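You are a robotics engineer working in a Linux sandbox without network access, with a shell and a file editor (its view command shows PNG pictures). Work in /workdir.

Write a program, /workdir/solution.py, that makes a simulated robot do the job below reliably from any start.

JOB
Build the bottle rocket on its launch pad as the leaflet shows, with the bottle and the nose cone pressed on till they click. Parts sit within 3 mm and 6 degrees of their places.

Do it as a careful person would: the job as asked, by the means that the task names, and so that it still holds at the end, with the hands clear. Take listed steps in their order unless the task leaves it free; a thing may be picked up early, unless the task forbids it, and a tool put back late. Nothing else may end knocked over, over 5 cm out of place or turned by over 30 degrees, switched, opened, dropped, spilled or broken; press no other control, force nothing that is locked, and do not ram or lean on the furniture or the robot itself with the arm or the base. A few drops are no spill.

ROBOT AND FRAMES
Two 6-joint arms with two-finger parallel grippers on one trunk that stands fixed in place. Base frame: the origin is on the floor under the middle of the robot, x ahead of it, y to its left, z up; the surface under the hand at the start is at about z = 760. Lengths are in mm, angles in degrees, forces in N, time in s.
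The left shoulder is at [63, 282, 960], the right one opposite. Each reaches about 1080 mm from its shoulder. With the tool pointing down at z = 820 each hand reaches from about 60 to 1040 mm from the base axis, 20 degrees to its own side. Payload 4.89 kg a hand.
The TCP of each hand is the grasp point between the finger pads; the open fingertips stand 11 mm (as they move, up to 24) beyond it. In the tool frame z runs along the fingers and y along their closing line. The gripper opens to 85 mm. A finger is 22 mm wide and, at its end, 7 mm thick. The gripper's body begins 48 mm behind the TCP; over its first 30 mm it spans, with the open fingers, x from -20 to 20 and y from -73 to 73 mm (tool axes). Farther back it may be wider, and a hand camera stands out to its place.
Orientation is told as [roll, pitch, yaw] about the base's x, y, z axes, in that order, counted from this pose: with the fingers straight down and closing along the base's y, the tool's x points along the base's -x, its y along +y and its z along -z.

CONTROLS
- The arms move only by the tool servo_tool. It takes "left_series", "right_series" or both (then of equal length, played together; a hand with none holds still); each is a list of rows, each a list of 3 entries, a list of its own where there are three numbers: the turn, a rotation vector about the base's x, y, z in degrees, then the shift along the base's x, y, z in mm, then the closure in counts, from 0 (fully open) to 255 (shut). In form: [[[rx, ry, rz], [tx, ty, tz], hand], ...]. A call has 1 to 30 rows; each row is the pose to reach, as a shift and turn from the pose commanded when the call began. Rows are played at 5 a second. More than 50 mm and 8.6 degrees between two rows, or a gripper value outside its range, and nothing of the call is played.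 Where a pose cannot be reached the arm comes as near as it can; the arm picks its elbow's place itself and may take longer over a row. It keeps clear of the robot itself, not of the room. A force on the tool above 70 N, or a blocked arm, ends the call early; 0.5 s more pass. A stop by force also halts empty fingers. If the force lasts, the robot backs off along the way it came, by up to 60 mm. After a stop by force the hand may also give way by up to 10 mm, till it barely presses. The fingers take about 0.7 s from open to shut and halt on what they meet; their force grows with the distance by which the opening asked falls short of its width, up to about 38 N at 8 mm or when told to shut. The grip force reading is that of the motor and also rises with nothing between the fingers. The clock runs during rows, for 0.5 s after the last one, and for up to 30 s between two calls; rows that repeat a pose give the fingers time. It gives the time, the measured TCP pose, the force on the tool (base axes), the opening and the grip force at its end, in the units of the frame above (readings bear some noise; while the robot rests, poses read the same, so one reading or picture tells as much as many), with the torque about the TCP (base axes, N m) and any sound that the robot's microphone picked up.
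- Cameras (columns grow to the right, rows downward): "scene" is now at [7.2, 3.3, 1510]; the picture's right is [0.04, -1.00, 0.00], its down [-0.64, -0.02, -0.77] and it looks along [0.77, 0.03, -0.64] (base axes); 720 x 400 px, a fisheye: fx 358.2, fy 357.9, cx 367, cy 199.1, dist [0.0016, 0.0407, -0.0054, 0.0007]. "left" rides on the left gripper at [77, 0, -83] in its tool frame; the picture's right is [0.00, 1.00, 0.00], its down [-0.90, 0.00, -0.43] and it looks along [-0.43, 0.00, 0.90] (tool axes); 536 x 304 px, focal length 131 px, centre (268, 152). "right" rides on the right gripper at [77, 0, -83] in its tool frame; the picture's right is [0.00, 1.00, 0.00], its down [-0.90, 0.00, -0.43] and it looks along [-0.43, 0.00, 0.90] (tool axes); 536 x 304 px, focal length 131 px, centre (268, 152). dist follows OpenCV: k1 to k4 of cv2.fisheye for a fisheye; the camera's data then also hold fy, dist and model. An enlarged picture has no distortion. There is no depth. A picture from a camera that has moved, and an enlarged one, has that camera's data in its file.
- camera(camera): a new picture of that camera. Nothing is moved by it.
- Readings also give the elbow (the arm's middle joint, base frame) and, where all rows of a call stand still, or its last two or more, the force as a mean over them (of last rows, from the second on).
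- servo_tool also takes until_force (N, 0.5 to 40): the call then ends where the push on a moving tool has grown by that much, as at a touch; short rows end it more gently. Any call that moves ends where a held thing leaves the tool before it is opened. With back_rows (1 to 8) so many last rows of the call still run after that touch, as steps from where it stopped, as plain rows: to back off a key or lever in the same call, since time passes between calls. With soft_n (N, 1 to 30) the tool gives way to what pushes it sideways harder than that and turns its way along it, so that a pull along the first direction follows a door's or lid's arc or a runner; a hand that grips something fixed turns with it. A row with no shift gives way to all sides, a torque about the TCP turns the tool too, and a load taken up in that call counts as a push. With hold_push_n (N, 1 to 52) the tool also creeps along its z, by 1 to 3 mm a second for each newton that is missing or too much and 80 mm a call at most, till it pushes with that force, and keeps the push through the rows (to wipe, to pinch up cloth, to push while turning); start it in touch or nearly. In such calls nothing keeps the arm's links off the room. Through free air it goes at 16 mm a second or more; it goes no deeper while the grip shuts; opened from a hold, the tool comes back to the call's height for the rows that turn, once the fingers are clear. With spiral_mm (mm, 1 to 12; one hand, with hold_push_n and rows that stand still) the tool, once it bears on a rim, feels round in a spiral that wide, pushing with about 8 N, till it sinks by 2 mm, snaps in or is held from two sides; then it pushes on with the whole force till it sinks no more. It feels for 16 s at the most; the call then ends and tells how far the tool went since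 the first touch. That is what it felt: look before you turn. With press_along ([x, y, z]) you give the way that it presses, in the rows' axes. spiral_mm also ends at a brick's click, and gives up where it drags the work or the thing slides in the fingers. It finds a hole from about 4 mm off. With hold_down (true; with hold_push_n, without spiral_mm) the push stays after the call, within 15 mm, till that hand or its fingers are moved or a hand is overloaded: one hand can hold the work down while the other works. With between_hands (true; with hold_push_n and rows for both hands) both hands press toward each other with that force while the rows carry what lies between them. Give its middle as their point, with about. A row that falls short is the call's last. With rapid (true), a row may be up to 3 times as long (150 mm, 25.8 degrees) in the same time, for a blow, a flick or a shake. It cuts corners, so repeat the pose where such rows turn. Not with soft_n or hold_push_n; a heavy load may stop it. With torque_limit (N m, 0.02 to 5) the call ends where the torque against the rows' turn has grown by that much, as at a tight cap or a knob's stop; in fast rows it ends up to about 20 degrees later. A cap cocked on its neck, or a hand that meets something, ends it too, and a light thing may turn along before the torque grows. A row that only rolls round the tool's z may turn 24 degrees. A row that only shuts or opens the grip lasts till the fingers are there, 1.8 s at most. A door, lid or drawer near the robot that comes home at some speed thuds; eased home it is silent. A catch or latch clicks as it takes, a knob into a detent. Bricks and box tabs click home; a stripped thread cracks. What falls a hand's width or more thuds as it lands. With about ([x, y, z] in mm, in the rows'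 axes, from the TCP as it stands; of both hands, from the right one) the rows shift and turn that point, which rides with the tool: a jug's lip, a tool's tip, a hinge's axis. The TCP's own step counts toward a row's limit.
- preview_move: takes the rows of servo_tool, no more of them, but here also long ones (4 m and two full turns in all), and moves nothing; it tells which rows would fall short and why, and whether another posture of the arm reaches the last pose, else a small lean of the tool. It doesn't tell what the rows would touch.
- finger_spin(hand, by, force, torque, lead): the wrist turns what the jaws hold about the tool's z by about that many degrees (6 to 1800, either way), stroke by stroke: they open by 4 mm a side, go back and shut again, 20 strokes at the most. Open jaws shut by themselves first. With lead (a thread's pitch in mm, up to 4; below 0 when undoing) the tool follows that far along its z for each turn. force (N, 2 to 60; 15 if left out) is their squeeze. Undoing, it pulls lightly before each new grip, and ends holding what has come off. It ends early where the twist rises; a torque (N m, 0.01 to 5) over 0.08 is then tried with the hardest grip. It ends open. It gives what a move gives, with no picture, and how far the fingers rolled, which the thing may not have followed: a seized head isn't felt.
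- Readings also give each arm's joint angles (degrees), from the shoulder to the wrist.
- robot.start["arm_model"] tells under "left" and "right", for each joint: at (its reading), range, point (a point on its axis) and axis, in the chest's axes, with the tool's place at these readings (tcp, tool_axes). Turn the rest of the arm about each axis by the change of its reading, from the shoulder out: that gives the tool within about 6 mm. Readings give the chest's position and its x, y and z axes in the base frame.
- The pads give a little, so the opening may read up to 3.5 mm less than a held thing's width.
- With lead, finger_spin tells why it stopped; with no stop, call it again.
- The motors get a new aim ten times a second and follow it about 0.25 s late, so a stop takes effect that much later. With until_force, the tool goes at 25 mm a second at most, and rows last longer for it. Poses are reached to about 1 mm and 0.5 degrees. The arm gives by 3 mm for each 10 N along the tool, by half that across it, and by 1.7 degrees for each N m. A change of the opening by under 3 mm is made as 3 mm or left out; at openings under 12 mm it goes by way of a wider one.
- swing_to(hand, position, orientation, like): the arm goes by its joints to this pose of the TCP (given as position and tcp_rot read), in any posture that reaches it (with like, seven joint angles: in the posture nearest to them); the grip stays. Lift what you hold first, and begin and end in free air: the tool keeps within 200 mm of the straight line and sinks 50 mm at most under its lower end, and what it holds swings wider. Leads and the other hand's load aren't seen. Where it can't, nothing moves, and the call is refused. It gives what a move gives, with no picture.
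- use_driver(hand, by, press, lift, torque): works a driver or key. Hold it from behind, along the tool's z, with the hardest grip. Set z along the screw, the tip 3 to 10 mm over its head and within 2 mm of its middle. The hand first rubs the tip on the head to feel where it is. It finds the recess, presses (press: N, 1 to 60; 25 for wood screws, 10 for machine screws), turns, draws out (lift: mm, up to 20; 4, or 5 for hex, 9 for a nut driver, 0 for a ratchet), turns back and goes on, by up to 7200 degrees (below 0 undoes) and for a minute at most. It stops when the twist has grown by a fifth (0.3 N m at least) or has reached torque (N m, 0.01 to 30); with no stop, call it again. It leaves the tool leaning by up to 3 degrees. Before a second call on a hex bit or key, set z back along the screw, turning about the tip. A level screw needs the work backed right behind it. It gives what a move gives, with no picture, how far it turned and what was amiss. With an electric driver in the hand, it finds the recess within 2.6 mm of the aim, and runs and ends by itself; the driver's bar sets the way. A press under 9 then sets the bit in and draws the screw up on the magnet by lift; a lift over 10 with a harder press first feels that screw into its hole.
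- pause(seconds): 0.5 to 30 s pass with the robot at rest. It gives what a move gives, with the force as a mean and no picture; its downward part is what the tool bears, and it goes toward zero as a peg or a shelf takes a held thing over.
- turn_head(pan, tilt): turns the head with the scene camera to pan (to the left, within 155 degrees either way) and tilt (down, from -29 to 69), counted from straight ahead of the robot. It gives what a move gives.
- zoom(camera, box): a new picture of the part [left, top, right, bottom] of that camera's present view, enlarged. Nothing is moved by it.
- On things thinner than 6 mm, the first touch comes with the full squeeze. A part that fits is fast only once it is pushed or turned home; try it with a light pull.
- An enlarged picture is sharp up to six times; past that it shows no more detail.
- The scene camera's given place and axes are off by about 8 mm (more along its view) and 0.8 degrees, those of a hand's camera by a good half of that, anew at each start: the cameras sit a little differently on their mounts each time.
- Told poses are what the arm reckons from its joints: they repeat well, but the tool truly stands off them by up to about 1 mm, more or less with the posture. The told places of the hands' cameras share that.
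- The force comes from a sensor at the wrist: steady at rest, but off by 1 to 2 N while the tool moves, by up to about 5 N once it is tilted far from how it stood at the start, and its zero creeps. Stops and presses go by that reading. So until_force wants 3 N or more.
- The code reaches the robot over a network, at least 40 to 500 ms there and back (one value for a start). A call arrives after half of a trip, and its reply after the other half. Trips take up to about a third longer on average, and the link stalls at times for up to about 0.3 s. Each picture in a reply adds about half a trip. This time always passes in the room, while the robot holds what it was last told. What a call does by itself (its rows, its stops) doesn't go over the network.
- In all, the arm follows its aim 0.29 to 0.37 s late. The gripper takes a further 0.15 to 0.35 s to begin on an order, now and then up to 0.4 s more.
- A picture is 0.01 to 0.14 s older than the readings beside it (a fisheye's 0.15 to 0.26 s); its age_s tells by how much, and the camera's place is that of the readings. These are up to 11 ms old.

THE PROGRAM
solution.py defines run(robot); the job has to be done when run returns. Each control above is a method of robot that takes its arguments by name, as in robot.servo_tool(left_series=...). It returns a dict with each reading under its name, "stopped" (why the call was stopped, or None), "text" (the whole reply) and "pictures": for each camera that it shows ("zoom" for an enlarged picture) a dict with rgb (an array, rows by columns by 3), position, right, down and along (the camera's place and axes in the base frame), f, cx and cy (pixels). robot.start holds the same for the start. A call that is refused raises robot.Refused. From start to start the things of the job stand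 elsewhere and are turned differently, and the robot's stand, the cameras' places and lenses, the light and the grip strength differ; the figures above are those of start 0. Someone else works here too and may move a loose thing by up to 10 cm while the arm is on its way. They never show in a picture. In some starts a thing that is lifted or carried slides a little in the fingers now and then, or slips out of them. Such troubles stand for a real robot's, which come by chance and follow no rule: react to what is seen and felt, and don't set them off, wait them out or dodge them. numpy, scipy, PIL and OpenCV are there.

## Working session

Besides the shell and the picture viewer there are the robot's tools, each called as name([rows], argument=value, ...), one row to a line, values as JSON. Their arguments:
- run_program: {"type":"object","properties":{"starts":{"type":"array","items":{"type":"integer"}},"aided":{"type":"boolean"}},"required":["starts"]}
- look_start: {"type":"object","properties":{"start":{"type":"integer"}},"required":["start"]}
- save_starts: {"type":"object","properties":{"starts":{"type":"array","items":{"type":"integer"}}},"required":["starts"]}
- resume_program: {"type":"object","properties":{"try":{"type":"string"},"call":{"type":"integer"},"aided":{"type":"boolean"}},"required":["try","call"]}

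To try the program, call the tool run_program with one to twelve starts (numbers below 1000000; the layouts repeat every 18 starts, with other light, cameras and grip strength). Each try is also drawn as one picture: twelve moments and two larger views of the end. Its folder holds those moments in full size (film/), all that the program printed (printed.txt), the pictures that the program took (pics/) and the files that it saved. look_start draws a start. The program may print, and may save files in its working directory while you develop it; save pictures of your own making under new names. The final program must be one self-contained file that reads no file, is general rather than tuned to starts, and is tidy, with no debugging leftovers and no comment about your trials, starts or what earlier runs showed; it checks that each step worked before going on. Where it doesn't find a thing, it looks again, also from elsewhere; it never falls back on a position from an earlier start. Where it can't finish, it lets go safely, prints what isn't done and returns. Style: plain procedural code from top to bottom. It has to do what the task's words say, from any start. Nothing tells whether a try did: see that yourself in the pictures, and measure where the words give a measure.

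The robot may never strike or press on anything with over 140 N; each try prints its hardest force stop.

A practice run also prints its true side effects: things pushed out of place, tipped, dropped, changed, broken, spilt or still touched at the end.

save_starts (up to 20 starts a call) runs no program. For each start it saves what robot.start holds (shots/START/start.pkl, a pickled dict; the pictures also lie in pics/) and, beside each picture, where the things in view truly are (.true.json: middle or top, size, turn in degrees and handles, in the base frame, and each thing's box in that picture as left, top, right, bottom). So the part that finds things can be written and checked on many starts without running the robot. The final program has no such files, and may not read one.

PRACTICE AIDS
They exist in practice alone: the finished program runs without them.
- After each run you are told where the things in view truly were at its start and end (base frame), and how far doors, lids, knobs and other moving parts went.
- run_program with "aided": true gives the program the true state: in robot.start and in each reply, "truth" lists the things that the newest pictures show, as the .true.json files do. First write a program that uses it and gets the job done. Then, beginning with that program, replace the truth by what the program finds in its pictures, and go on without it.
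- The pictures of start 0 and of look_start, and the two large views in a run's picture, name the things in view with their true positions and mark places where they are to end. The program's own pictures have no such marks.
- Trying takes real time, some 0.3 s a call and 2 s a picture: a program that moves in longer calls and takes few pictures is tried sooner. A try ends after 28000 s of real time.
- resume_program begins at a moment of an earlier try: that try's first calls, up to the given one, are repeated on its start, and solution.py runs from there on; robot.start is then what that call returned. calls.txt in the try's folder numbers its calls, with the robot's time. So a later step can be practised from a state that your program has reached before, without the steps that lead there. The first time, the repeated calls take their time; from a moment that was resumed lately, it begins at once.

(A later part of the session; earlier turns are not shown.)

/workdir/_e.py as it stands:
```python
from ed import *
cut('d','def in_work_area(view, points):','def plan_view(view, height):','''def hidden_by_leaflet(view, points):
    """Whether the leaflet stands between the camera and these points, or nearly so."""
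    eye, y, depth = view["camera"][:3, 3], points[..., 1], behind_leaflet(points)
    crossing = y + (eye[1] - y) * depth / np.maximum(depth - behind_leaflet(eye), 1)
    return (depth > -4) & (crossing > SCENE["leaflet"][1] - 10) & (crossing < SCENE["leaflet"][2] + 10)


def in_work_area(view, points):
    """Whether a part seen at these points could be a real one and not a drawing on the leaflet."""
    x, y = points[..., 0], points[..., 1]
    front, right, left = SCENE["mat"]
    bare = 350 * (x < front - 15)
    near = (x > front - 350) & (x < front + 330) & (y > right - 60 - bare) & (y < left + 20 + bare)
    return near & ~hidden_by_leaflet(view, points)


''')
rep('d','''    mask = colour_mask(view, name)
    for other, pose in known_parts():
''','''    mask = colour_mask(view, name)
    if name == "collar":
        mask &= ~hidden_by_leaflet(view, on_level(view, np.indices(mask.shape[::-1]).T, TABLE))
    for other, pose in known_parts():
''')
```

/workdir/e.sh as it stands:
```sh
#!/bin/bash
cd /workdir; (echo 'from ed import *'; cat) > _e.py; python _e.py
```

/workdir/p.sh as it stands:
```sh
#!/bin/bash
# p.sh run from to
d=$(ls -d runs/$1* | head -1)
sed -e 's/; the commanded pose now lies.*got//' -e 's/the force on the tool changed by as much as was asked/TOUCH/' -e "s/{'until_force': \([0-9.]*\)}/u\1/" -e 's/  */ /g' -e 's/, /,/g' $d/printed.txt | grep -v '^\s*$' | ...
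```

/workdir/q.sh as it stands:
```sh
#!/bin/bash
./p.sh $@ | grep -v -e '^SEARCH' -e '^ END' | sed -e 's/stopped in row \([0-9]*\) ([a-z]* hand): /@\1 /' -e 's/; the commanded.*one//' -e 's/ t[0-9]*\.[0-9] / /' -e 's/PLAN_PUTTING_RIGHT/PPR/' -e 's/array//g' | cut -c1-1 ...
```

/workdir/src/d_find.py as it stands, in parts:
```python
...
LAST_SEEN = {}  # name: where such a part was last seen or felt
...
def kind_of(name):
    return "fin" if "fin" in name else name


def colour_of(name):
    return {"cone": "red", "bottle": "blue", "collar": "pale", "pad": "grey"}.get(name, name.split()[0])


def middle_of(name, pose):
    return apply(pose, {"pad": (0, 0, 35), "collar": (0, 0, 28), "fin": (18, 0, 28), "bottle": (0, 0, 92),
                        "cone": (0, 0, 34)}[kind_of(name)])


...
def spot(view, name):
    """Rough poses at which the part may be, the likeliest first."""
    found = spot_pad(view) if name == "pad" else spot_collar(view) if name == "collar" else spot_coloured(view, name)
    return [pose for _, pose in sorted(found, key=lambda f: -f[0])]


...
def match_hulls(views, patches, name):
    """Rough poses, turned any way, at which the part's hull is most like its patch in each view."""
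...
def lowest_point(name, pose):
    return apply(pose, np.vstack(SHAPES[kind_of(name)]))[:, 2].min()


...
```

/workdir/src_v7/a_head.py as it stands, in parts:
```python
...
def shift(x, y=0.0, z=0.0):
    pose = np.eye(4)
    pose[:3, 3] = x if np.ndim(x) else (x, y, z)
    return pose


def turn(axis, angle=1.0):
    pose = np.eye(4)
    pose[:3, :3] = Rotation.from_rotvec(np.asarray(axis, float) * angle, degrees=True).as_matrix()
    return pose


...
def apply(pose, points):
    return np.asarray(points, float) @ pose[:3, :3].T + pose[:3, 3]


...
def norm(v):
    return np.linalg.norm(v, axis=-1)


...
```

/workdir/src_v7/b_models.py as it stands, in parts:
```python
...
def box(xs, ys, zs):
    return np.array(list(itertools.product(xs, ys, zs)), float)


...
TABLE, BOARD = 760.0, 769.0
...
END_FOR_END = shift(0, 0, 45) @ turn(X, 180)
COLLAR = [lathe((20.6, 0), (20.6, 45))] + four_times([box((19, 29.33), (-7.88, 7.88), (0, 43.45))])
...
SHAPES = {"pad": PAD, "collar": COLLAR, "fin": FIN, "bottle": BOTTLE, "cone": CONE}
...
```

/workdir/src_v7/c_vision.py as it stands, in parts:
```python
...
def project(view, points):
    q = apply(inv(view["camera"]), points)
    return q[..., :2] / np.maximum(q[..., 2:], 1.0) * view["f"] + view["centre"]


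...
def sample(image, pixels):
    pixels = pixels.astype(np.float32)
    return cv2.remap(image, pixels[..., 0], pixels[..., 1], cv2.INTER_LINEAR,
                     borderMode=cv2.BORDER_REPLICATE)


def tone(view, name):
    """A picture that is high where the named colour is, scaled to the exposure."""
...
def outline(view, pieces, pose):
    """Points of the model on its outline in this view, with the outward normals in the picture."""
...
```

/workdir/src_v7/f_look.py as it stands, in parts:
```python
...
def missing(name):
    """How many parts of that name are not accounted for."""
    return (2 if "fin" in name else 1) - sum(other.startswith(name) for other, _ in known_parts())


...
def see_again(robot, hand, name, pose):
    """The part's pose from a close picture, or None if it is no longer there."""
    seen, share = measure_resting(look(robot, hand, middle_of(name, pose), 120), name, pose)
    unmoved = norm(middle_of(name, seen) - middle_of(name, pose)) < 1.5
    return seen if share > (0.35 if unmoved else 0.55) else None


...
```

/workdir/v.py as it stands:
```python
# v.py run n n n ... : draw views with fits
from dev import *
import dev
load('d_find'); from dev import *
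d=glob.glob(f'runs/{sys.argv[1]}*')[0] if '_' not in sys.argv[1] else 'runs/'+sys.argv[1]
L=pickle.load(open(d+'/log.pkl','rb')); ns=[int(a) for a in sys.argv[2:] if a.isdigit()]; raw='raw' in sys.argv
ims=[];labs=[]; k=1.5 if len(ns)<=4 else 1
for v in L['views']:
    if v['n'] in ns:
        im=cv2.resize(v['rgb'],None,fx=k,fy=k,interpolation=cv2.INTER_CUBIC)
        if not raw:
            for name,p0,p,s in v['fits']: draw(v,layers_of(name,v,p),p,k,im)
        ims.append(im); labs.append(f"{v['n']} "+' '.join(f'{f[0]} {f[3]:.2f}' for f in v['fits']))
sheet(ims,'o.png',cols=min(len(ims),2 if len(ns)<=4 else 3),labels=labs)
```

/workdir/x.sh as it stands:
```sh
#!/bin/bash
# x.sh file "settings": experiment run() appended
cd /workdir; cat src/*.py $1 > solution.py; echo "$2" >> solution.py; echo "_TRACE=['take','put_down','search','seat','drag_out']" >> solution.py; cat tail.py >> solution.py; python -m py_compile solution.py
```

View /workdir/o.png

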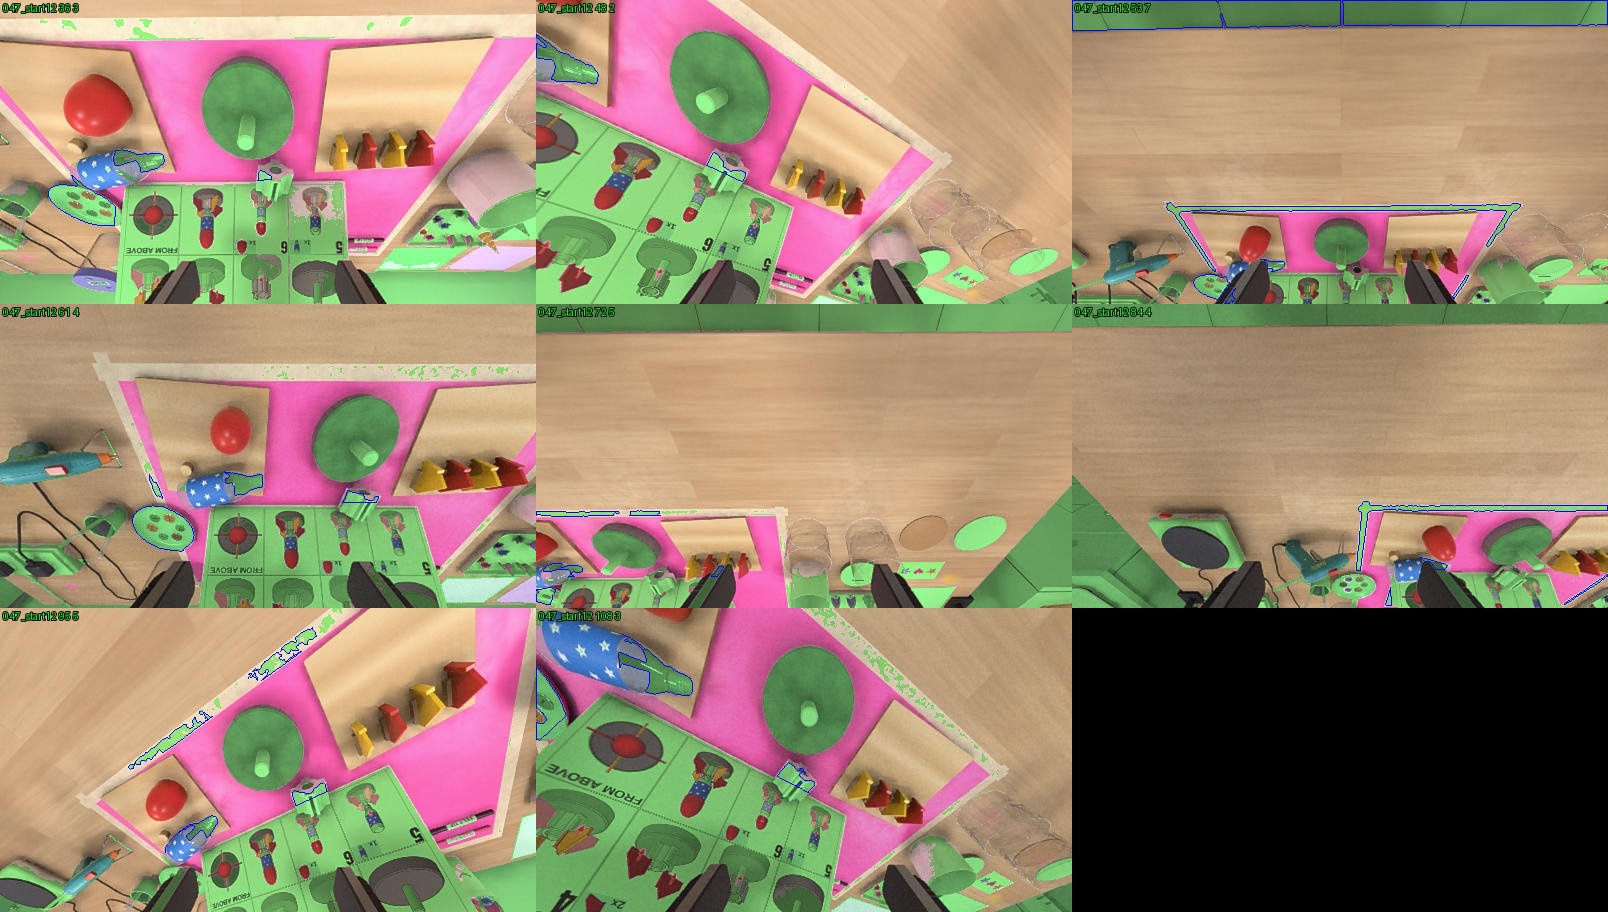

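```bash
cd /workdir && ./e.sh <<'EOF'
rep('d','''def lowest_point(name, pose):
    return apply(pose, np.vstack(SHAPES[kind_of(name)]))[:, 2].min()

''','''def lowest_point(name, pose):
    return apply(pose, np.vstack(SHAPES[kind_of(name)]))[:, 2].min()


def match_collar(views, point):
    """Rough resting poses near the point at which the collar's outline lies best on the edges in the views.

    This also finds it in front of white paper, where it makes no patch of its own.
    """
    rests = [turn(Z, a) @ end for a in range(0, 90, 10) for end in (np.eye(4), END_FOR_END)]
    rests += [turn(Z, a) @ turn(Y, 90) @ turn(Z, roll) for a in range(0, 360, 10) for roll in (0, 45)]
    offsets, found = box(range(-36, 37, 3), range(-36, 37, 3), (0, BOARD - TABLE)), []
    for rest in rests:
        pose = shift(*(point - middle_of("collar", rest))[:2], TABLE - lowest_point("collar", rest)) @ rest
        contrast = np.zeros(len(offsets))
        for view in views:
            points, normals = outline(view, COLLAR, pose)
            if len(points):
                pixels = project(view, apply(pose, points[::2]) + offsets[:, None])
                inner, outer = (sample(tone(view, "pale"), pixels + side * normals[::2]) for side in (-5, 5))
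                contrast += np.clip(inner - outer, -0.1, 0.2).mean(1)
        found.append((contrast.max(), shift(offsets[contrast.argmax()]) @ pose))
    return [pose for _, pose in sorted(found, key=lambda f: -f[0])[:12]]

''','"collar": (1200, 7000)','"collar": (300, 8000)',
'''        if colour_of(other) == colour_of(name):''','''        if colour_of(other) == colour_of(name) or (other, name) == ("bottle", "collar"):''')
rep('f','''        if name == "collar":
            guesses += [pose @ flip for pose in spot(view, name) for flip in (np.eye(4), END_FOR_END)]
        if not (patches or guesses):
            return
''','''        if not (patches or guesses or name == "collar"):
            return
''','''        guesses += match_hulls(views, patches, name)
''','''        guesses += match_hulls(views, patches, name)
    if name == "collar":
        guesses += match_collar(views, point)
''')
EOF
./q.sh 047_start17 345 400 | grep -v "see#.*fin" | cut -c1-150
```

```text
 #347 l n8 p[939.1,75.0,935.2] r[0.0,-17.1,-45.0] F[-0.4,0.1,-0.6] w85.2/0 
 #349 l n15 p[917.8,81.9,935.6] r[-0.1,-28.9,45.2] F[0.7,-0.2,-0.8] w85.2/0 
 rest [0.92,1.02,0.48]
 fallen#348 collar [929.4 89.2 760.1 -33.2 0. ] ny0.00 share 0.91 err[ 0.4 1.2 0.6 -0.2] tilt0
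PLAN_STEP left collar -> (([ 0.,0.,36.]),34)
 #351 l n5 p[917.8,81.9,935.6] r[-0.1,-28.8,45.1] F[0.3,0.0,-0.8] w77.2/0 
 #352 l n4 p[907.7,56.6,854.6] r[0.1,-34.2,56.8] F[0.3,0.6,-1.2] w77.2/0 
 #353 l n5 u6 p[918.6,71.8,826.6] r[0.1,-34.2,56.8] F[0.5,-0.3,-0.3] w77.2/0 
 see#354 collar [929.6 89. 760.3 -33.6 0. ] moved[ 0.2 -0.2 0.3] share 0.47 err[ 0.6 1. 0.8 -0.6] tilt0
 #355 l n2 p[919.2,72.9,824.2] r[-0.4,-33.7,56.5] F[0.7,0.0,-1.1] w77.2/0 
 #356 l n8 u5 p[929.2,89.7,795.8] r[0.0,-34.1,56.3] F[0.1,-0.2,-0.9] w77.2/0 
 see#357 collar [926.8 87. 760.4 -35.8 0. ] moved[-2.8 -2. 0. ] share 0.26 err[-2.2 -1. 0.9 -2.8] tilt0
 #358 l n8 p[911.4,61.5,845.8] r[0.0,-34.1,56.3] F[0.6,0.6,-1.7] w77.2/0 
TAKE left collar 58.7 -> False
 #359 l n5 p[911.4,61.5,845.7] r[0.0,-34.1,56.3] F[0.4,0.3,-2.1] w85.2/0 
 #360 l n10 p[904.8,89.5,1037.7] r[0.4,-15.1,-0.2] F[-0.4,0.0,-1.6] w85.2/0 
 #365 l n8 p[948.1,75.7,918.4] r[-0.2,-16.8,-44.8] F[-0.9,0.7,-0.1] w85.2/0 
 #367 l n15 p[927.3,81.6,917.9] r[-0.1,-29.1,44.9] F[0.3,-0.6,-1.3] w85.2/0 
 rest [0.92,1.02,0.39]
 fallen#366 collar [929.4 89. 760.1 -33.2 0. ] ny0.00 share 0.91 err[ 0.4 1. 0.6 -0.2] tilt0
PLAN_STEP left collar -> None
PPR left collar -> (([-3.7,-3.7,31.4]),([ 0.4,0.4,-0.8]),52.6)
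 #369 l n5 p[927.3,81.6,917.9] r[-0.1,-29.1,45.3] F[0.3,-0.3,-0.9] w71.2/0 
 #370 l n6 p[884.6,80.4,849.8] r[0.3,-35.0,11.4] F[0.2,0.0,-1.1] w71.2/0 
 #371 l n5 u6 p[904.1,83.6,821.1] r[-0.2,-34.9,11.8] F[-0.5,0.0,-1.6] w71.2/0 
 see#372 collar [929.7 89.1 760.2 -33.2 0. ] moved[0.3 0.2 0.1] share 0.34 err[ 0.7 1.1 0.7 -0.2] tilt0
 #373 l n8 p[870.5,77.1,869.9] r[-0.2,-34.9,11.8] F[0.6,-0.2,-2.2] w71.2/0 
TAKE left collar 52.6 -> False
 #374 l n5 p[870.5,77.0,869.9] r[-0.2,-34.9,12.3] F[0.5,-0.4,-1.8] w85.2/0 
 #375 l n7 p[906.2,88.4,1038.3] r[0.1,-15.1,-0.4] F[0.0,-0.2,-1.1] w85.2/0 
 #380 l n8 p[947.8,76.6,917.7] r[-0.4,-17.0,-44.6] F[-1.1,-0.3,-0.2] w85.2/0 
 #382 l n15 p[927.5,81.8,918.7] r[0.3,-28.9,44.7] F[0.6,0.1,-1.6] w85.2/0 
 rest [0.92,1.02,0.4]
 fallen#381 collar [929.1 89.1 760. -33.2 0. ] ny0.00 share 0.92 err[ 0.1 1.1 0.5 -0.2] tilt0
PLAN_STEP left collar -> None
PPR left collar -> (([-3.7,-3.7,31.4]),([ 0.4,0.4,-0.8]),52.6)
 #384 l n5 p[927.5,81.8,918.6] r[0.3,-28.8,44.6] F[0.5,-0.2,-1.7] w71.2/0 
 #385 l n6 p[884.1,80.1,849.4] r[0.1,-35.3,11.9] F[0.3,-1.0,-1.2] w71.2/0 
 #386 l n5 u6 p[904.1,83.9,821.5] r[0.1,-34.8,12.0] F[-0.3,-0.5,-1.0] w71.2/0 
 see#387 collar [929.8 89.1 760.1 -32.9 0. ] moved[ 0.7 -0.1 0.1] share 0.36 err[0.8 1.1 0.6 0.1] tilt0
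 #388 l n2 p[905.5,83.3,818.9] r[0.1,-34.8,12.0] F[-0.1,-0.3,-1.5] w71.2/0 
 #389 l n8 u5 p[924.6,87.9,791.7] r[-0.5,-35.2,12.3] F[-0.8,-0.6,-1.3] w71.2/0 
 see#390 collar [926.8 87.8 760.3 -30.6 0. ] moved[-3. -1.2 0.2] share 0.20 err[-2.2 -0.2 0.8 2.4] tilt0
 #391 l n7 p[890.8,81.4,841.1] r[-0.5,-35.2,12.3] F[0.4,-0.4,-1.7] w71.2/0 
TAKE left collar 52.6 -> False
 #392 l n5 p[890.7,81.5,840.3] r[-0.5,-35.2,12.3] F[0.3,-0.5,-1.6] w85.2/0 
 #393 l n8 p[905.3,88.5,1038.0] r[0.4,-15.1,-0.2] F[-0.7,-0.2,-1.0] w85.2/0 
 #398 l n8 p[947.9,76.2,917.9] r[-0.2,-17.2,-44.9] F[-0.4,0.1,-0.2] w85.2/0 
 #400 l n15 p[926.8,82.1,918.7] r[-0.3,-28.8,45.1] F[0.3,-0.4,-1.2] w85.2/0 
 rest [0.92,1.02,0.41]
 fallen#399 collar [929.3 88.9 760.1 146.8 0. ] ny-0.00 share 0.90 err[ 0.3 0.9 0.6 -0.2] tilt0
PLAN_STEP left collar -> None
PPR left collar -> None
```

```bash
cd /workdir && python v.py 047_start17 354 357 372 390
```

```text
(no output)
```

View /workdir/o.png

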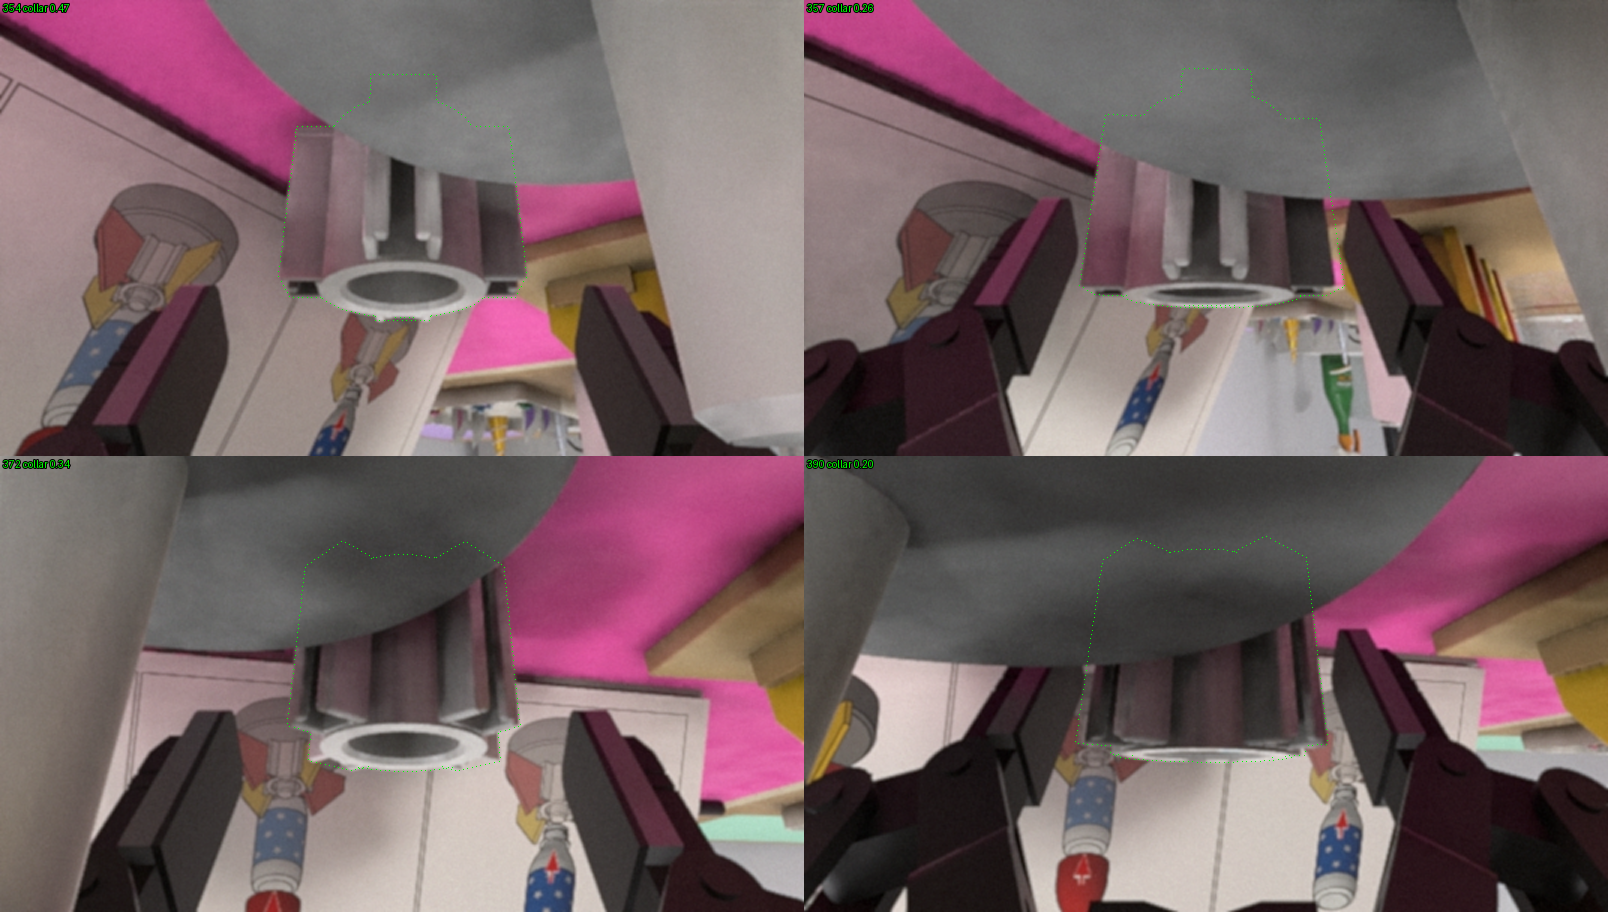

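```bash
cd /workdir && ./e.sh <<'EOF'
rep('f','''def see_again(robot, hand, name, pose):
    """The part's pose from a close picture, or None if it is no longer there."""''','''def see_again(robot, hand, name, pose, otherwise=None):
    """The part's pose from a close picture, if that still shows it there."""''',
'''(0.35 if unmoved else 0.55) else None''','''(0.35 if unmoved else 0.55) else otherwise''')
rep('h','''    """Take up the loose part at that pose. If that fails, the part counts as missing."""
    kind = kind_of(name)
''','''    """Take up the loose part at that pose. If that fails, the part counts as missing.

    One that was just found at the same place a second time may be hidden from close by, and is taken all the same.
    """
    kind = kind_of(name)
    confirmed = pose if norm(middle_of(name, pose) - LAST_SEEN.get(name, 0)) < 3 else None
''','''        return False
    pose = see_again(robot, hand, name, pose)
''','''        return False
    pose = see_again(robot, hand, name, pose, confirmed)
''','''        pose = see_again(robot, hand, name, pose)
    if pose is None or''','''        pose = see_again(robot, hand, name, pose, confirmed)
    if pose is None or''')
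EOF
./x.sh x8.py "TEST='collar'; TRIALS=3; SEED=1; TILT=14; BACK=(35,110); HIGH=(95,125)"
```

```text
(no output)
```

run_program(starts=[8,7,12,15,16,17], aided=true)

```text
start 8: the program ran to its end; ended at 288 s after 165 calls; force stops 0; side effects: rocket collar is still touched; picture: runs/048_start8/film.png
truly, at the start (base frame, mm): launch pad middle [679.0, -49.0, 802.0], turned -90.0 degrees; fin collar middle [828.0, 198.0, 782.0], turned 2.0 degrees; rocket fin middle [709.0, 222.0, 800.0], turned 6.0 degrees; rocket fin middle [714.0, 182.0, 800.0], turned 6.0 degrees; rocket fin middle [718.0, 143.0, 800.0], turned 6.0 degrees; rocket fin middle [722.0, 103.0, 800.0], turned 6.0 degrees; rocket bottle middle [707.0, -317.0, 794.0], turned 49.0 degrees; nose cone middle [678.0, -217.0, 805.0], turned -89.0 degrees; glue gun switch middle [715.0, -466.0, 846.0], turned to -12.0 degrees (shut -12.0, open 12.0); rocket second parts board middle [711.0, -254.0, 772.0], turned -89.0 degrees; hot glue stick middle [715.0, -536.0, 865.0], turned 0.0 degrees; hot glue gun middle [715.0, -496.0, 815.0], turned 90.0 degrees; short bottle sleeve middle [675.0, 355.0, 804.0], turned -90.0 degrees; hot glue stick middle [827.0, -495.0, 813.0], turned 61.0 degrees; rocket first parts board middle [674.0, 158.0, 770.0], turned -84.0 degrees; coin middle [858.0, -395.0, 765.0], turned 110.0 degrees
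truly, at the end (base frame, mm): launch pad middle [679.0, -49.0, 802.0], turned -90.0 degrees; fin collar middle [545.0, 229.0, 838.0], turned 149.0 degrees; rocket fin middle [709.0, 222.0, 800.0], turned 6.0 degrees; rocket fin middle [714.0, 182.0, 800.0], turned 6.0 degrees; rocket fin middle [718.0, 143.0, 800.0], turned 6.0 degrees; rocket fin middle [657.0, 95.0, 800.0], turned 3.0 degrees; rocket bottle middle [707.0, -317.0, 794.0], turned 49.0 degrees; nose cone middle [678.0, -217.0, 805.0], turned -89.0 degrees; rocket first parts board middle [674.0, 158.0, 770.0], turned -84.0 degrees; short bottle sleeve middle [675.0, 355.0, 804.0], turned -90.0 degrees; glue gun switch middle [715.0, -466.0, 846.0], turned to -12.0 degrees (shut -12.0, open 12.0); tall bottle sleeve middle [675.0, 485.0, 817.0], turned -90.0 degrees; plain bank tube middle [805.0, 360.0, 810.0], turned -90.0 degrees; rocket second parts board middle [711.0, -254.0, 772.0], turned -89.0 degrees; hot glue stick middle [715.0, -536.0, 865.0], turned 0.0 degrees; hot glue gun middle [715.0, -496.0, 815.0], turned 90.0 degrees
truly, parts that move: glue gun switch turns from -12 (shut) to 12 (open) degrees: -12 at the start, -12 to -12 on the way, -12 at the end
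                                                                                                                                                                                                                                                                                                                                                                                                                                                                                                                                                                                                                                                                                                                                                                                                                                                                                                                                                                                                                                                                                                                                                                                                                                                                                                                                                                                                                                                                                                                                                                                                                                                                                                                                                                                                                                                                                                                                                                                                                                                                                                                                                                                                                                                                                                                                                                                                                                                                                                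                                      END ['pad'] 165 [ok1#29] [ok1#54] [ok1#79] col6#110 [ok3#165]

start 7: the program ran to its end; ended at 346 s after 171 calls; force stops 0; side effects: rocket collar is still touched; picture: runs/048_start7/film.png
truly, at the start (base frame, mm): launch pad middle [841.0, 86.0, 802.0], turned -91.0 degrees; fin collar middle [770.0, 368.0, 791.0], turned -174.0 degrees; rocket fin middle [853.0, 357.0, 800.0], turned -1.0 degrees; rocket fin middle [853.0, 317.0, 800.0], turned -1.0 degrees; rocket fin middle [852.0, 277.0, 800.0], turned -1.0 degrees; rocket fin middle [852.0, 237.0, 800.0], turned -1.0 degrees; rocket bottle middle [749.0, -160.0, 794.0], turned -143.0 degrees; nose cone middle [775.0, -73.0, 805.0], turned -90.0 degrees; short bottle sleeve middle [775.0, 505.0, 804.0], turned -90.0 degrees; tall bottle sleeve middle [775.0, 635.0, 817.0], turned -90.0 degrees; rocket first parts board middle [811.0, 298.0, 770.0], turned -91.0 degrees; rocket second parts board middle [807.0, -110.0, 772.0], turned -90.0 degrees; plain bank tube middle [905.0, 510.0, 810.0], turned -90.0 degrees; glue gun switch middle [815.0, -316.0, 846.0], turned to -12.0 degrees (shut -12.0, open 12.0); hot glue stick middle [815.0, -386.0, 865.0], turned 0.0 degrees; hot glue gun middle [815.0, -346.0, 815.0], turned 90.0 degrees
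truly, at the end (base frame, mm): launch pad middle [841.0, 86.0, 802.0], turned -91.0 degrees; fin collar middle [867.0, 434.0, 843.0], turned 59.0 degrees; rocket fin middle [853.0, 358.0, 800.0], turned -1.0 degrees; rocket fin middle [853.0, 318.0, 800.0], turned -1.0 degrees; rocket fin middle [852.0, 278.0, 800.0], turned -1.0 degrees; rocket fin middle [852.0, 238.0, 800.0], turned -1.0 degrees; rocket bottle middle [749.0, -160.0, 794.0], turned -143.0 degrees; nose cone middle [775.0, -73.0, 805.0], turned -90.0 degrees; plain bank tube middle [905.0, 510.0, 810.0], turned -90.0 degrees; short bottle sleeve middle [775.0, 505.0, 804.0], turned -90.0 degrees; rocket first parts board middle [811.0, 298.0, 770.0], turned -91.0 degrees; paper rose middle [1035.0, 515.0, 770.0], turned 120.0 degrees; paper rose middle [1015.0, 552.0, 770.0], turned -170.0 degrees; tall bottle sleeve middle [775.0, 635.0, 817.0], turned -90.0 degrees; slotted card lid middle [905.0, 640.0, 767.0], turned -90.0 degrees; card ear middle [1028.0, 590.0, 783.0], turned -75.0 degrees
truly, parts that move: glue gun switch turns from -12 (shut) to 12 (open) degrees: -12 at the start, -12 to -12 on the way, -12 at the end; hot plate switch turns from -12 (shut) to 12 (open) degrees: -12 at the start, -12 to -12 on the way, -12 at the end; glue gun trigger slides from 0 (shut) to 10 (open) mm: -0 at the start, -0 to -0 on the way, -0 at the end
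                                                                                                                                                                                                                                                                                                                                                                                                                                                                                                                                                                                                                                                                                                                                                                                                                                                                                                                                                                                                                                                                                                                                                                                                                                                                                                                                                                                                                                                                                                                                                                                                                                                                                                                                                                                                                                                                                                                                                                                                                                                                                                                                                                                                                                                                                                                                                                                                                                                                                                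                                    END ['pad'] 171 [ok1#30] take!#78 [ok4#121] [ok1#146] [ok1#171]

start 12: the program ran to its end; ended at 380 s after 185 calls; force stops 0; side effects: rocket collar is still touched; picture: runs/048_start12/film.png
truly, at the start (base frame, mm): launch pad middle [849.0, -51.0, 802.0], turned -74.0 degrees; fin collar middle [818.0, 140.0, 791.0], turned -87.0 degrees; rocket fin middle [899.0, 205.0, 800.0], turned 3.0 degrees; rocket fin middle [901.0, 165.0, 800.0], turned 3.0 degrees; rocket fin middle [904.0, 125.0, 800.0], turned 3.0 degrees; rocket fin middle [906.0, 85.0, 800.0], turned 3.0 degrees; rocket bottle middle [920.0, -263.0, 795.0], turned 10.0 degrees; nose cone middle [830.0, -238.0, 805.0], turned -94.0 degrees; glue gun switch middle [865.0, -466.0, 846.0], turned to -12.0 degrees (shut -12.0, open 12.0); hot glue stick middle [865.0, -536.0, 865.0], turned 0.0 degrees; hot glue gun middle [865.0, -496.0, 815.0], turned 90.0 degrees; short bottle sleeve middle [825.0, 355.0, 804.0], turned -90.0 degrees; glue gun trigger middle [865.0, -505.0, 804.0], slid to -0.0 (shut 0.0, open 10.0); rocket second parts board middle [860.0, -278.0, 772.0], turned -94.0 degrees; rocket first parts board middle [861.0, 142.0, 770.0], turned -87.0 degrees; tall bottle sleeve middle [825.0, 485.0, 817.0], turned -90.0 degrees
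truly, at the end (base frame, mm): launch pad middle [849.0, -51.0, 802.0], turned -74.0 degrees; fin collar middle [943.0, -2.0, 842.0], turned -131.0 degrees; rocket fin middle [899.0, 205.0, 800.0], turned 3.0 degrees; rocket fin middle [901.0, 165.0, 800.0], turned 3.0 degrees; rocket fin middle [903.0, 125.0, 800.0], turned 3.0 degrees; rocket fin middle [906.0, 85.0, 800.0], turned 3.0 degrees; rocket bottle middle [920.0, -263.0, 795.0], turned 10.0 degrees; nose cone middle [830.0, -238.0, 805.0], turned -94.0 degrees; leaflet middle [1070.0, -90.0, 893.0], turned -90.0 degrees; rocket first parts board middle [861.0, 143.0, 770.0], turned -87.0 degrees; rocket second parts board middle [860.0, -278.0, 772.0], turned -94.0 degrees; plain bank tube middle [955.0, 360.0, 810.0], turned -90.0 degrees; short bottle sleeve middle [825.0, 355.0, 804.0], turned -90.0 degrees; glue gun switch middle [865.0, -466.0, 846.0], turned to -12.0 degrees (shut -12.0, open 12.0); horned bank lid middle [1322.0, 185.0, 895.0], turned -90.0 degrees; hot glue stick middle [865.0, -536.0, 865.0], turned 0.0 degrees
truly, parts that move: glue gun switch turns from -12 (shut) to 12 (open) degrees: -12 at the start, -12 to -12 on the way, -12 at the end; glue gun trigger slides from 0 (shut) to 10 (open) mm: -0 at the start, -0 to -0 on the way, -0 at the end
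                                                                                                                                                                                                                                                                                                                                                                                                                                                                                                                                                                                                                                                                                                                                                                                                                                                                                                                                                                                                                                                                                                                                                                                                                                                                                                                                                                                                                                                                                                                                                                                                                                                                                                                                                                                                                                                                                                                                                                                                                                                                                                                                                                                                                                                                                                                                                                                                                                                                                                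                                      END ['pad'] 185 [ok1#30] col5#57 [ok2#79] [ok3#160] [ok1#185]

start 15: the program ran to its end; ended at 456 s after 209 calls; force stops 0; side effects: rocket collar is still touched; picture: runs/048_start15/film.png
truly, at the start (base frame, mm): launch pad middle [718.0, 24.0, 802.0], turned -81.0 degrees; fin collar middle [662.0, 222.0, 791.0], turned -95.0 degrees; rocket fin middle [751.0, 275.0, 800.0], turned -5.0 degrees; rocket fin middle [748.0, 235.0, 800.0], turned -5.0 degrees; rocket fin middle [744.0, 195.0, 800.0], turned -5.0 degrees; rocket fin middle [741.0, 155.0, 800.0], turned -5.0 degrees; rocket bottle middle [775.0, -178.0, 794.0], turned -32.0 degrees; nose cone middle [676.0, -192.0, 805.0], turned -89.0 degrees; short bottle sleeve middle [675.0, 405.0, 804.0], turned -90.0 degrees; rocket first parts board middle [704.0, 219.0, 770.0], turned -95.0 degrees; tall bottle sleeve middle [675.0, 535.0, 817.0], turned -90.0 degrees; plain bank tube middle [805.0, 410.0, 810.0], turned -90.0 degrees; rocket second parts board middle [708.0, -230.0, 772.0], turned -89.0 degrees; slotted card lid middle [805.0, 540.0, 767.0], turned -90.0 degrees; glue gun switch middle [715.0, -416.0, 846.0], turned to -12.0 degrees (shut -12.0, open 12.0); card ear middle [928.0, 490.0, 783.0], turned -75.0 degrees
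truly, at the end (base frame, mm): launch pad middle [718.0, 24.0, 802.0], turned -81.0 degrees; fin collar middle [551.0, 109.0, 843.0], turned 30.0 degrees; rocket fin middle [749.0, 271.0, 800.0], turned -7.0 degrees; rocket fin middle [706.0, 237.0, 800.0], turned -9.0 degrees; rocket fin middle [740.0, 191.0, 800.0], turned -7.0 degrees; rocket fin middle [735.0, 152.0, 800.0], turned -7.0 degrees; rocket bottle middle [775.0, -178.0, 794.0], turned -32.0 degrees; nose cone middle [676.0, -192.0, 805.0], turned -89.0 degrees; rocket first parts board middle [701.0, 216.0, 770.0], turned -97.0 degrees; glue gun switch middle [715.0, -416.0, 846.0], turned to -12.0 degrees (shut -12.0, open 12.0); hot glue gun middle [715.0, -446.0, 815.0], turned 90.0 degrees; glue gun trigger middle [715.0, -455.0, 804.0], slid to -0.0 (shut 0.0, open 10.0); rocket second parts board middle [708.0, -230.0, 772.0], turned -89.0 degrees; short bottle sleeve middle [675.0, 405.0, 804.0], turned -90.0 degrees; hot glue stick middle [827.0, -445.0, 813.0], turned 61.0 degrees; leaflet middle [920.0, -40.0, 893.0], turned -90.0 degrees
truly, parts that move: glue gun switch turns from -12 (shut) to 12 (open) degrees: -12 at the start, -12 to -12 on the way, -12 at the end; glue gun trigger slides from 0 (shut) to 10 (open) mm: -0 at the start, -0 to -0 on the way, -0 at the end
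                                                                                                                                                                                                                                                                                                                                                                                                                                                                                                                                                                                                                                                                                                                                                                                                                                                                                                                                                                                                                                                                                                                                                                                                                                                                                                                                                                                                                                                                                                                                                                                                                                                                                                                                                                                                                                                                                                                                                                                                                                                                                                                                                                                                                                                                                                                                                                                                                                                                                                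                                    END ['pad'] 209 [ok1#31] [ok1#56] take!#128 [ok4#148] [ok2#209]

start 16: the program ran to its end; ended at 458 s after 250 calls; force stops 0; side effects: rocket collar is still touched; picture: runs/048_start16/film.png
truly, at the start (base frame, mm): launch pad middle [746.0, 123.0, 802.0], turned -97.0 degrees; fin collar middle [717.0, 305.0, 791.0], turned -90.0 degrees; rocket fin middle [802.0, 365.0, 800.0], turned 0.0 degrees; rocket fin middle [802.0, 325.0, 800.0], turned 0.0 degrees; rocket fin middle [802.0, 285.0, 800.0], turned 0.0 degrees; rocket fin middle [802.0, 245.0, 800.0], turned 0.0 degrees; rocket bottle middle [798.0, -59.0, 794.0], turned 170.0 degrees; nose cone middle [724.0, -72.0, 805.0], turned -94.0 degrees; short bottle sleeve middle [725.0, 505.0, 804.0], turned -90.0 degrees; tall bottle sleeve middle [725.0, 635.0, 817.0], turned -90.0 degrees; glue gun switch middle [765.0, -316.0, 846.0], turned to -12.0 degrees (shut -12.0, open 12.0); rocket second parts board middle [753.0, -112.0, 772.0], turned -94.0 degrees; plain bank tube middle [855.0, 510.0, 810.0], turned -90.0 degrees; hot glue stick middle [765.0, -386.0, 865.0], turned 0.0 degrees; rocket first parts board middle [760.0, 305.0, 770.0], turned -90.0 degrees; hot glue gun middle [765.0, -346.0, 815.0], turned 90.0 degrees
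truly, at the end (base frame, mm): launch pad middle [746.0, 123.0, 802.0], turned -97.0 degrees; fin collar middle [618.0, 315.0, 842.0], turned 179.0 degrees; rocket fin middle [802.0, 365.0, 800.0], turned 0.0 degrees; rocket fin middle [787.0, 325.0, 800.0], turned 0.0 degrees; rocket fin middle [775.0, 285.0, 800.0], turned 0.0 degrees; rocket fin middle [802.0, 245.0, 800.0], turned 0.0 degrees; rocket bottle middle [798.0, -59.0, 794.0], turned 170.0 degrees; nose cone middle [724.0, -72.0, 805.0], turned -94.0 degrees; rocket first parts board middle [760.0, 305.0, 770.0], turned -90.0 degrees; short bottle sleeve middle [725.0, 505.0, 804.0], turned -90.0 degrees; hot glue stick middle [765.0, -386.0, 865.0], turned 0.0 degrees; glue gun switch middle [765.0, -316.0, 846.0], turned to -12.0 degrees (shut -12.0, open 12.0); hot glue gun middle [765.0, -346.0, 815.0], turned 90.0 degrees; plain bank tube middle [855.0, 510.0, 810.0], turned -90.0 degrees; glue gun trigger middle [765.0, -355.0, 804.0], slid to -0.0 (shut 0.0, open 10.0); tall bottle sleeve middle [725.0, 635.0, 817.0], turned -90.0 degrees
truly, parts that move: glue gun switch turns from -12 (shut) to 12 (open) degrees: -12 at the start, -12 to -12 on the way, -12 at the end; glue gun trigger slides from 0 (shut) to 10 (open) mm: -0 at the start, -0 to -0 on the way, -0 at the end
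                                                                                                                                                                                                                                                                                                                                                                                                                                                                                                                                                                                                                                                                                                                                                                                                                                                                                                                                                                                                                                                                                                                                                                                                                                                                                                                                                                                                                                                                                                                                                                                                                                                                                                                                                                                                                                                                                                                                                                                                                                                                                                                                                                                                                                                                                                                                                                                                                                                                                                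        END ['pad'] 250 [ok1#30] [ok1#55] DROP#90 [ok3#137] col20#164 take!#186 take!#229 [ok5#250]

start 17: the program ran to its end; ended at 274 s after 151 calls; force stops 0; side effects: rocket collar is still touched; picture: runs/048_start17/film.png
truly, at the start (base frame, mm): launch pad middle [854.0, 35.0, 802.0], turned -107.0 degrees; fin collar middle [818.0, 284.0, 791.0], turned -164.0 degrees; rocket fin middle [898.0, 324.0, 800.0], turned 4.0 degrees; rocket fin middle [901.0, 284.0, 800.0], turned 4.0 degrees; rocket fin middle [903.0, 244.0, 800.0], turned 4.0 degrees; rocket fin middle [906.0, 204.0, 800.0], turned 4.0 degrees; rocket bottle middle [857.0, -222.0, 795.0], turned 81.0 degrees; nose cone middle [820.0, -122.0, 805.0], turned -86.0 degrees; glue gun switch middle [865.0, -366.0, 846.0], turned to -12.0 degrees (shut -12.0, open 12.0); short bottle sleeve middle [825.0, 455.0, 804.0], turned -90.0 degrees; hot glue stick middle [865.0, -436.0, 865.0], turned 0.0 degrees; rocket first parts board middle [860.0, 262.0, 770.0], turned -86.0 degrees; hot glue gun middle [865.0, -396.0, 815.0], turned 90.0 degrees; glue gun trigger middle [865.0, -405.0, 804.0], slid to -0.0 (shut 0.0, open 10.0); rocket second parts board middle [855.0, -158.0, 772.0], turned -86.0 degrees; tall bottle sleeve middle [825.0, 585.0, 817.0], turned -90.0 degrees
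truly, at the end (base frame, mm): launch pad middle [854.0, 35.0, 802.0], turned -107.0 degrees; fin collar middle [702.0, 229.0, 842.0], turned 0.0 degrees; rocket fin middle [898.0, 324.0, 800.0], turned 4.0 degrees; rocket fin middle [901.0, 284.0, 800.0], turned 4.0 degrees; rocket fin middle [903.0, 244.0, 800.0], turned 4.0 degrees; rocket fin middle [906.0, 204.0, 800.0], turned 4.0 degrees; rocket bottle middle [857.0, -222.0, 795.0], turned 81.0 degrees; nose cone middle [820.0, -122.0, 805.0], turned -86.0 degrees; rocket first parts board middle [860.0, 262.0, 770.0], turned -86.0 degrees; short bottle sleeve middle [825.0, 455.0, 804.0], turned -90.0 degrees; plain bank tube middle [955.0, 460.0, 810.0], turned -90.0 degrees; tall bottle sleeve middle [825.0, 585.0, 817.0], turned -90.0 degrees; glue gun switch middle [865.0, -366.0, 846.0], turned to -12.0 degrees (shut -12.0, open 12.0); hot glue stick middle [865.0, -436.0, 865.0], turned 0.0 degrees; hot glue gun middle [865.0, -396.0, 815.0], turned 90.0 degrees; glue gun trigger middle [865.0, -405.0, 804.0], slid to -0.0 (shut 0.0, open 10.0)
truly, parts that move: glue gun switch turns from -12 (shut) to 12 (open) degrees: -12 at the start, -12 to -12 on the way, -12 at the end; glue gun trigger slides from 0 (shut) to 10 (open) mm: -0 at the start, -0 to -0 on the way, -0 at the end
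                                                                                                                                                                                                                                                                                                                                                                                                                                                                                                                                                                                                                                                                                                                                                                                                                                                                                                                                                                                                                                                                                                                                                                                                                                                                                                                                                                                                                                                                                                                                                                                                                                                                                                                                                                                                                                                                                                                                                                                                                                                                                                                                                                                                                                                                                                                                                                                                                                                                                                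                             END ['pad'] 151 [ok1#30] [ok1#54] [ok1#79] thud#81 take!#101 [ok3#151]
```

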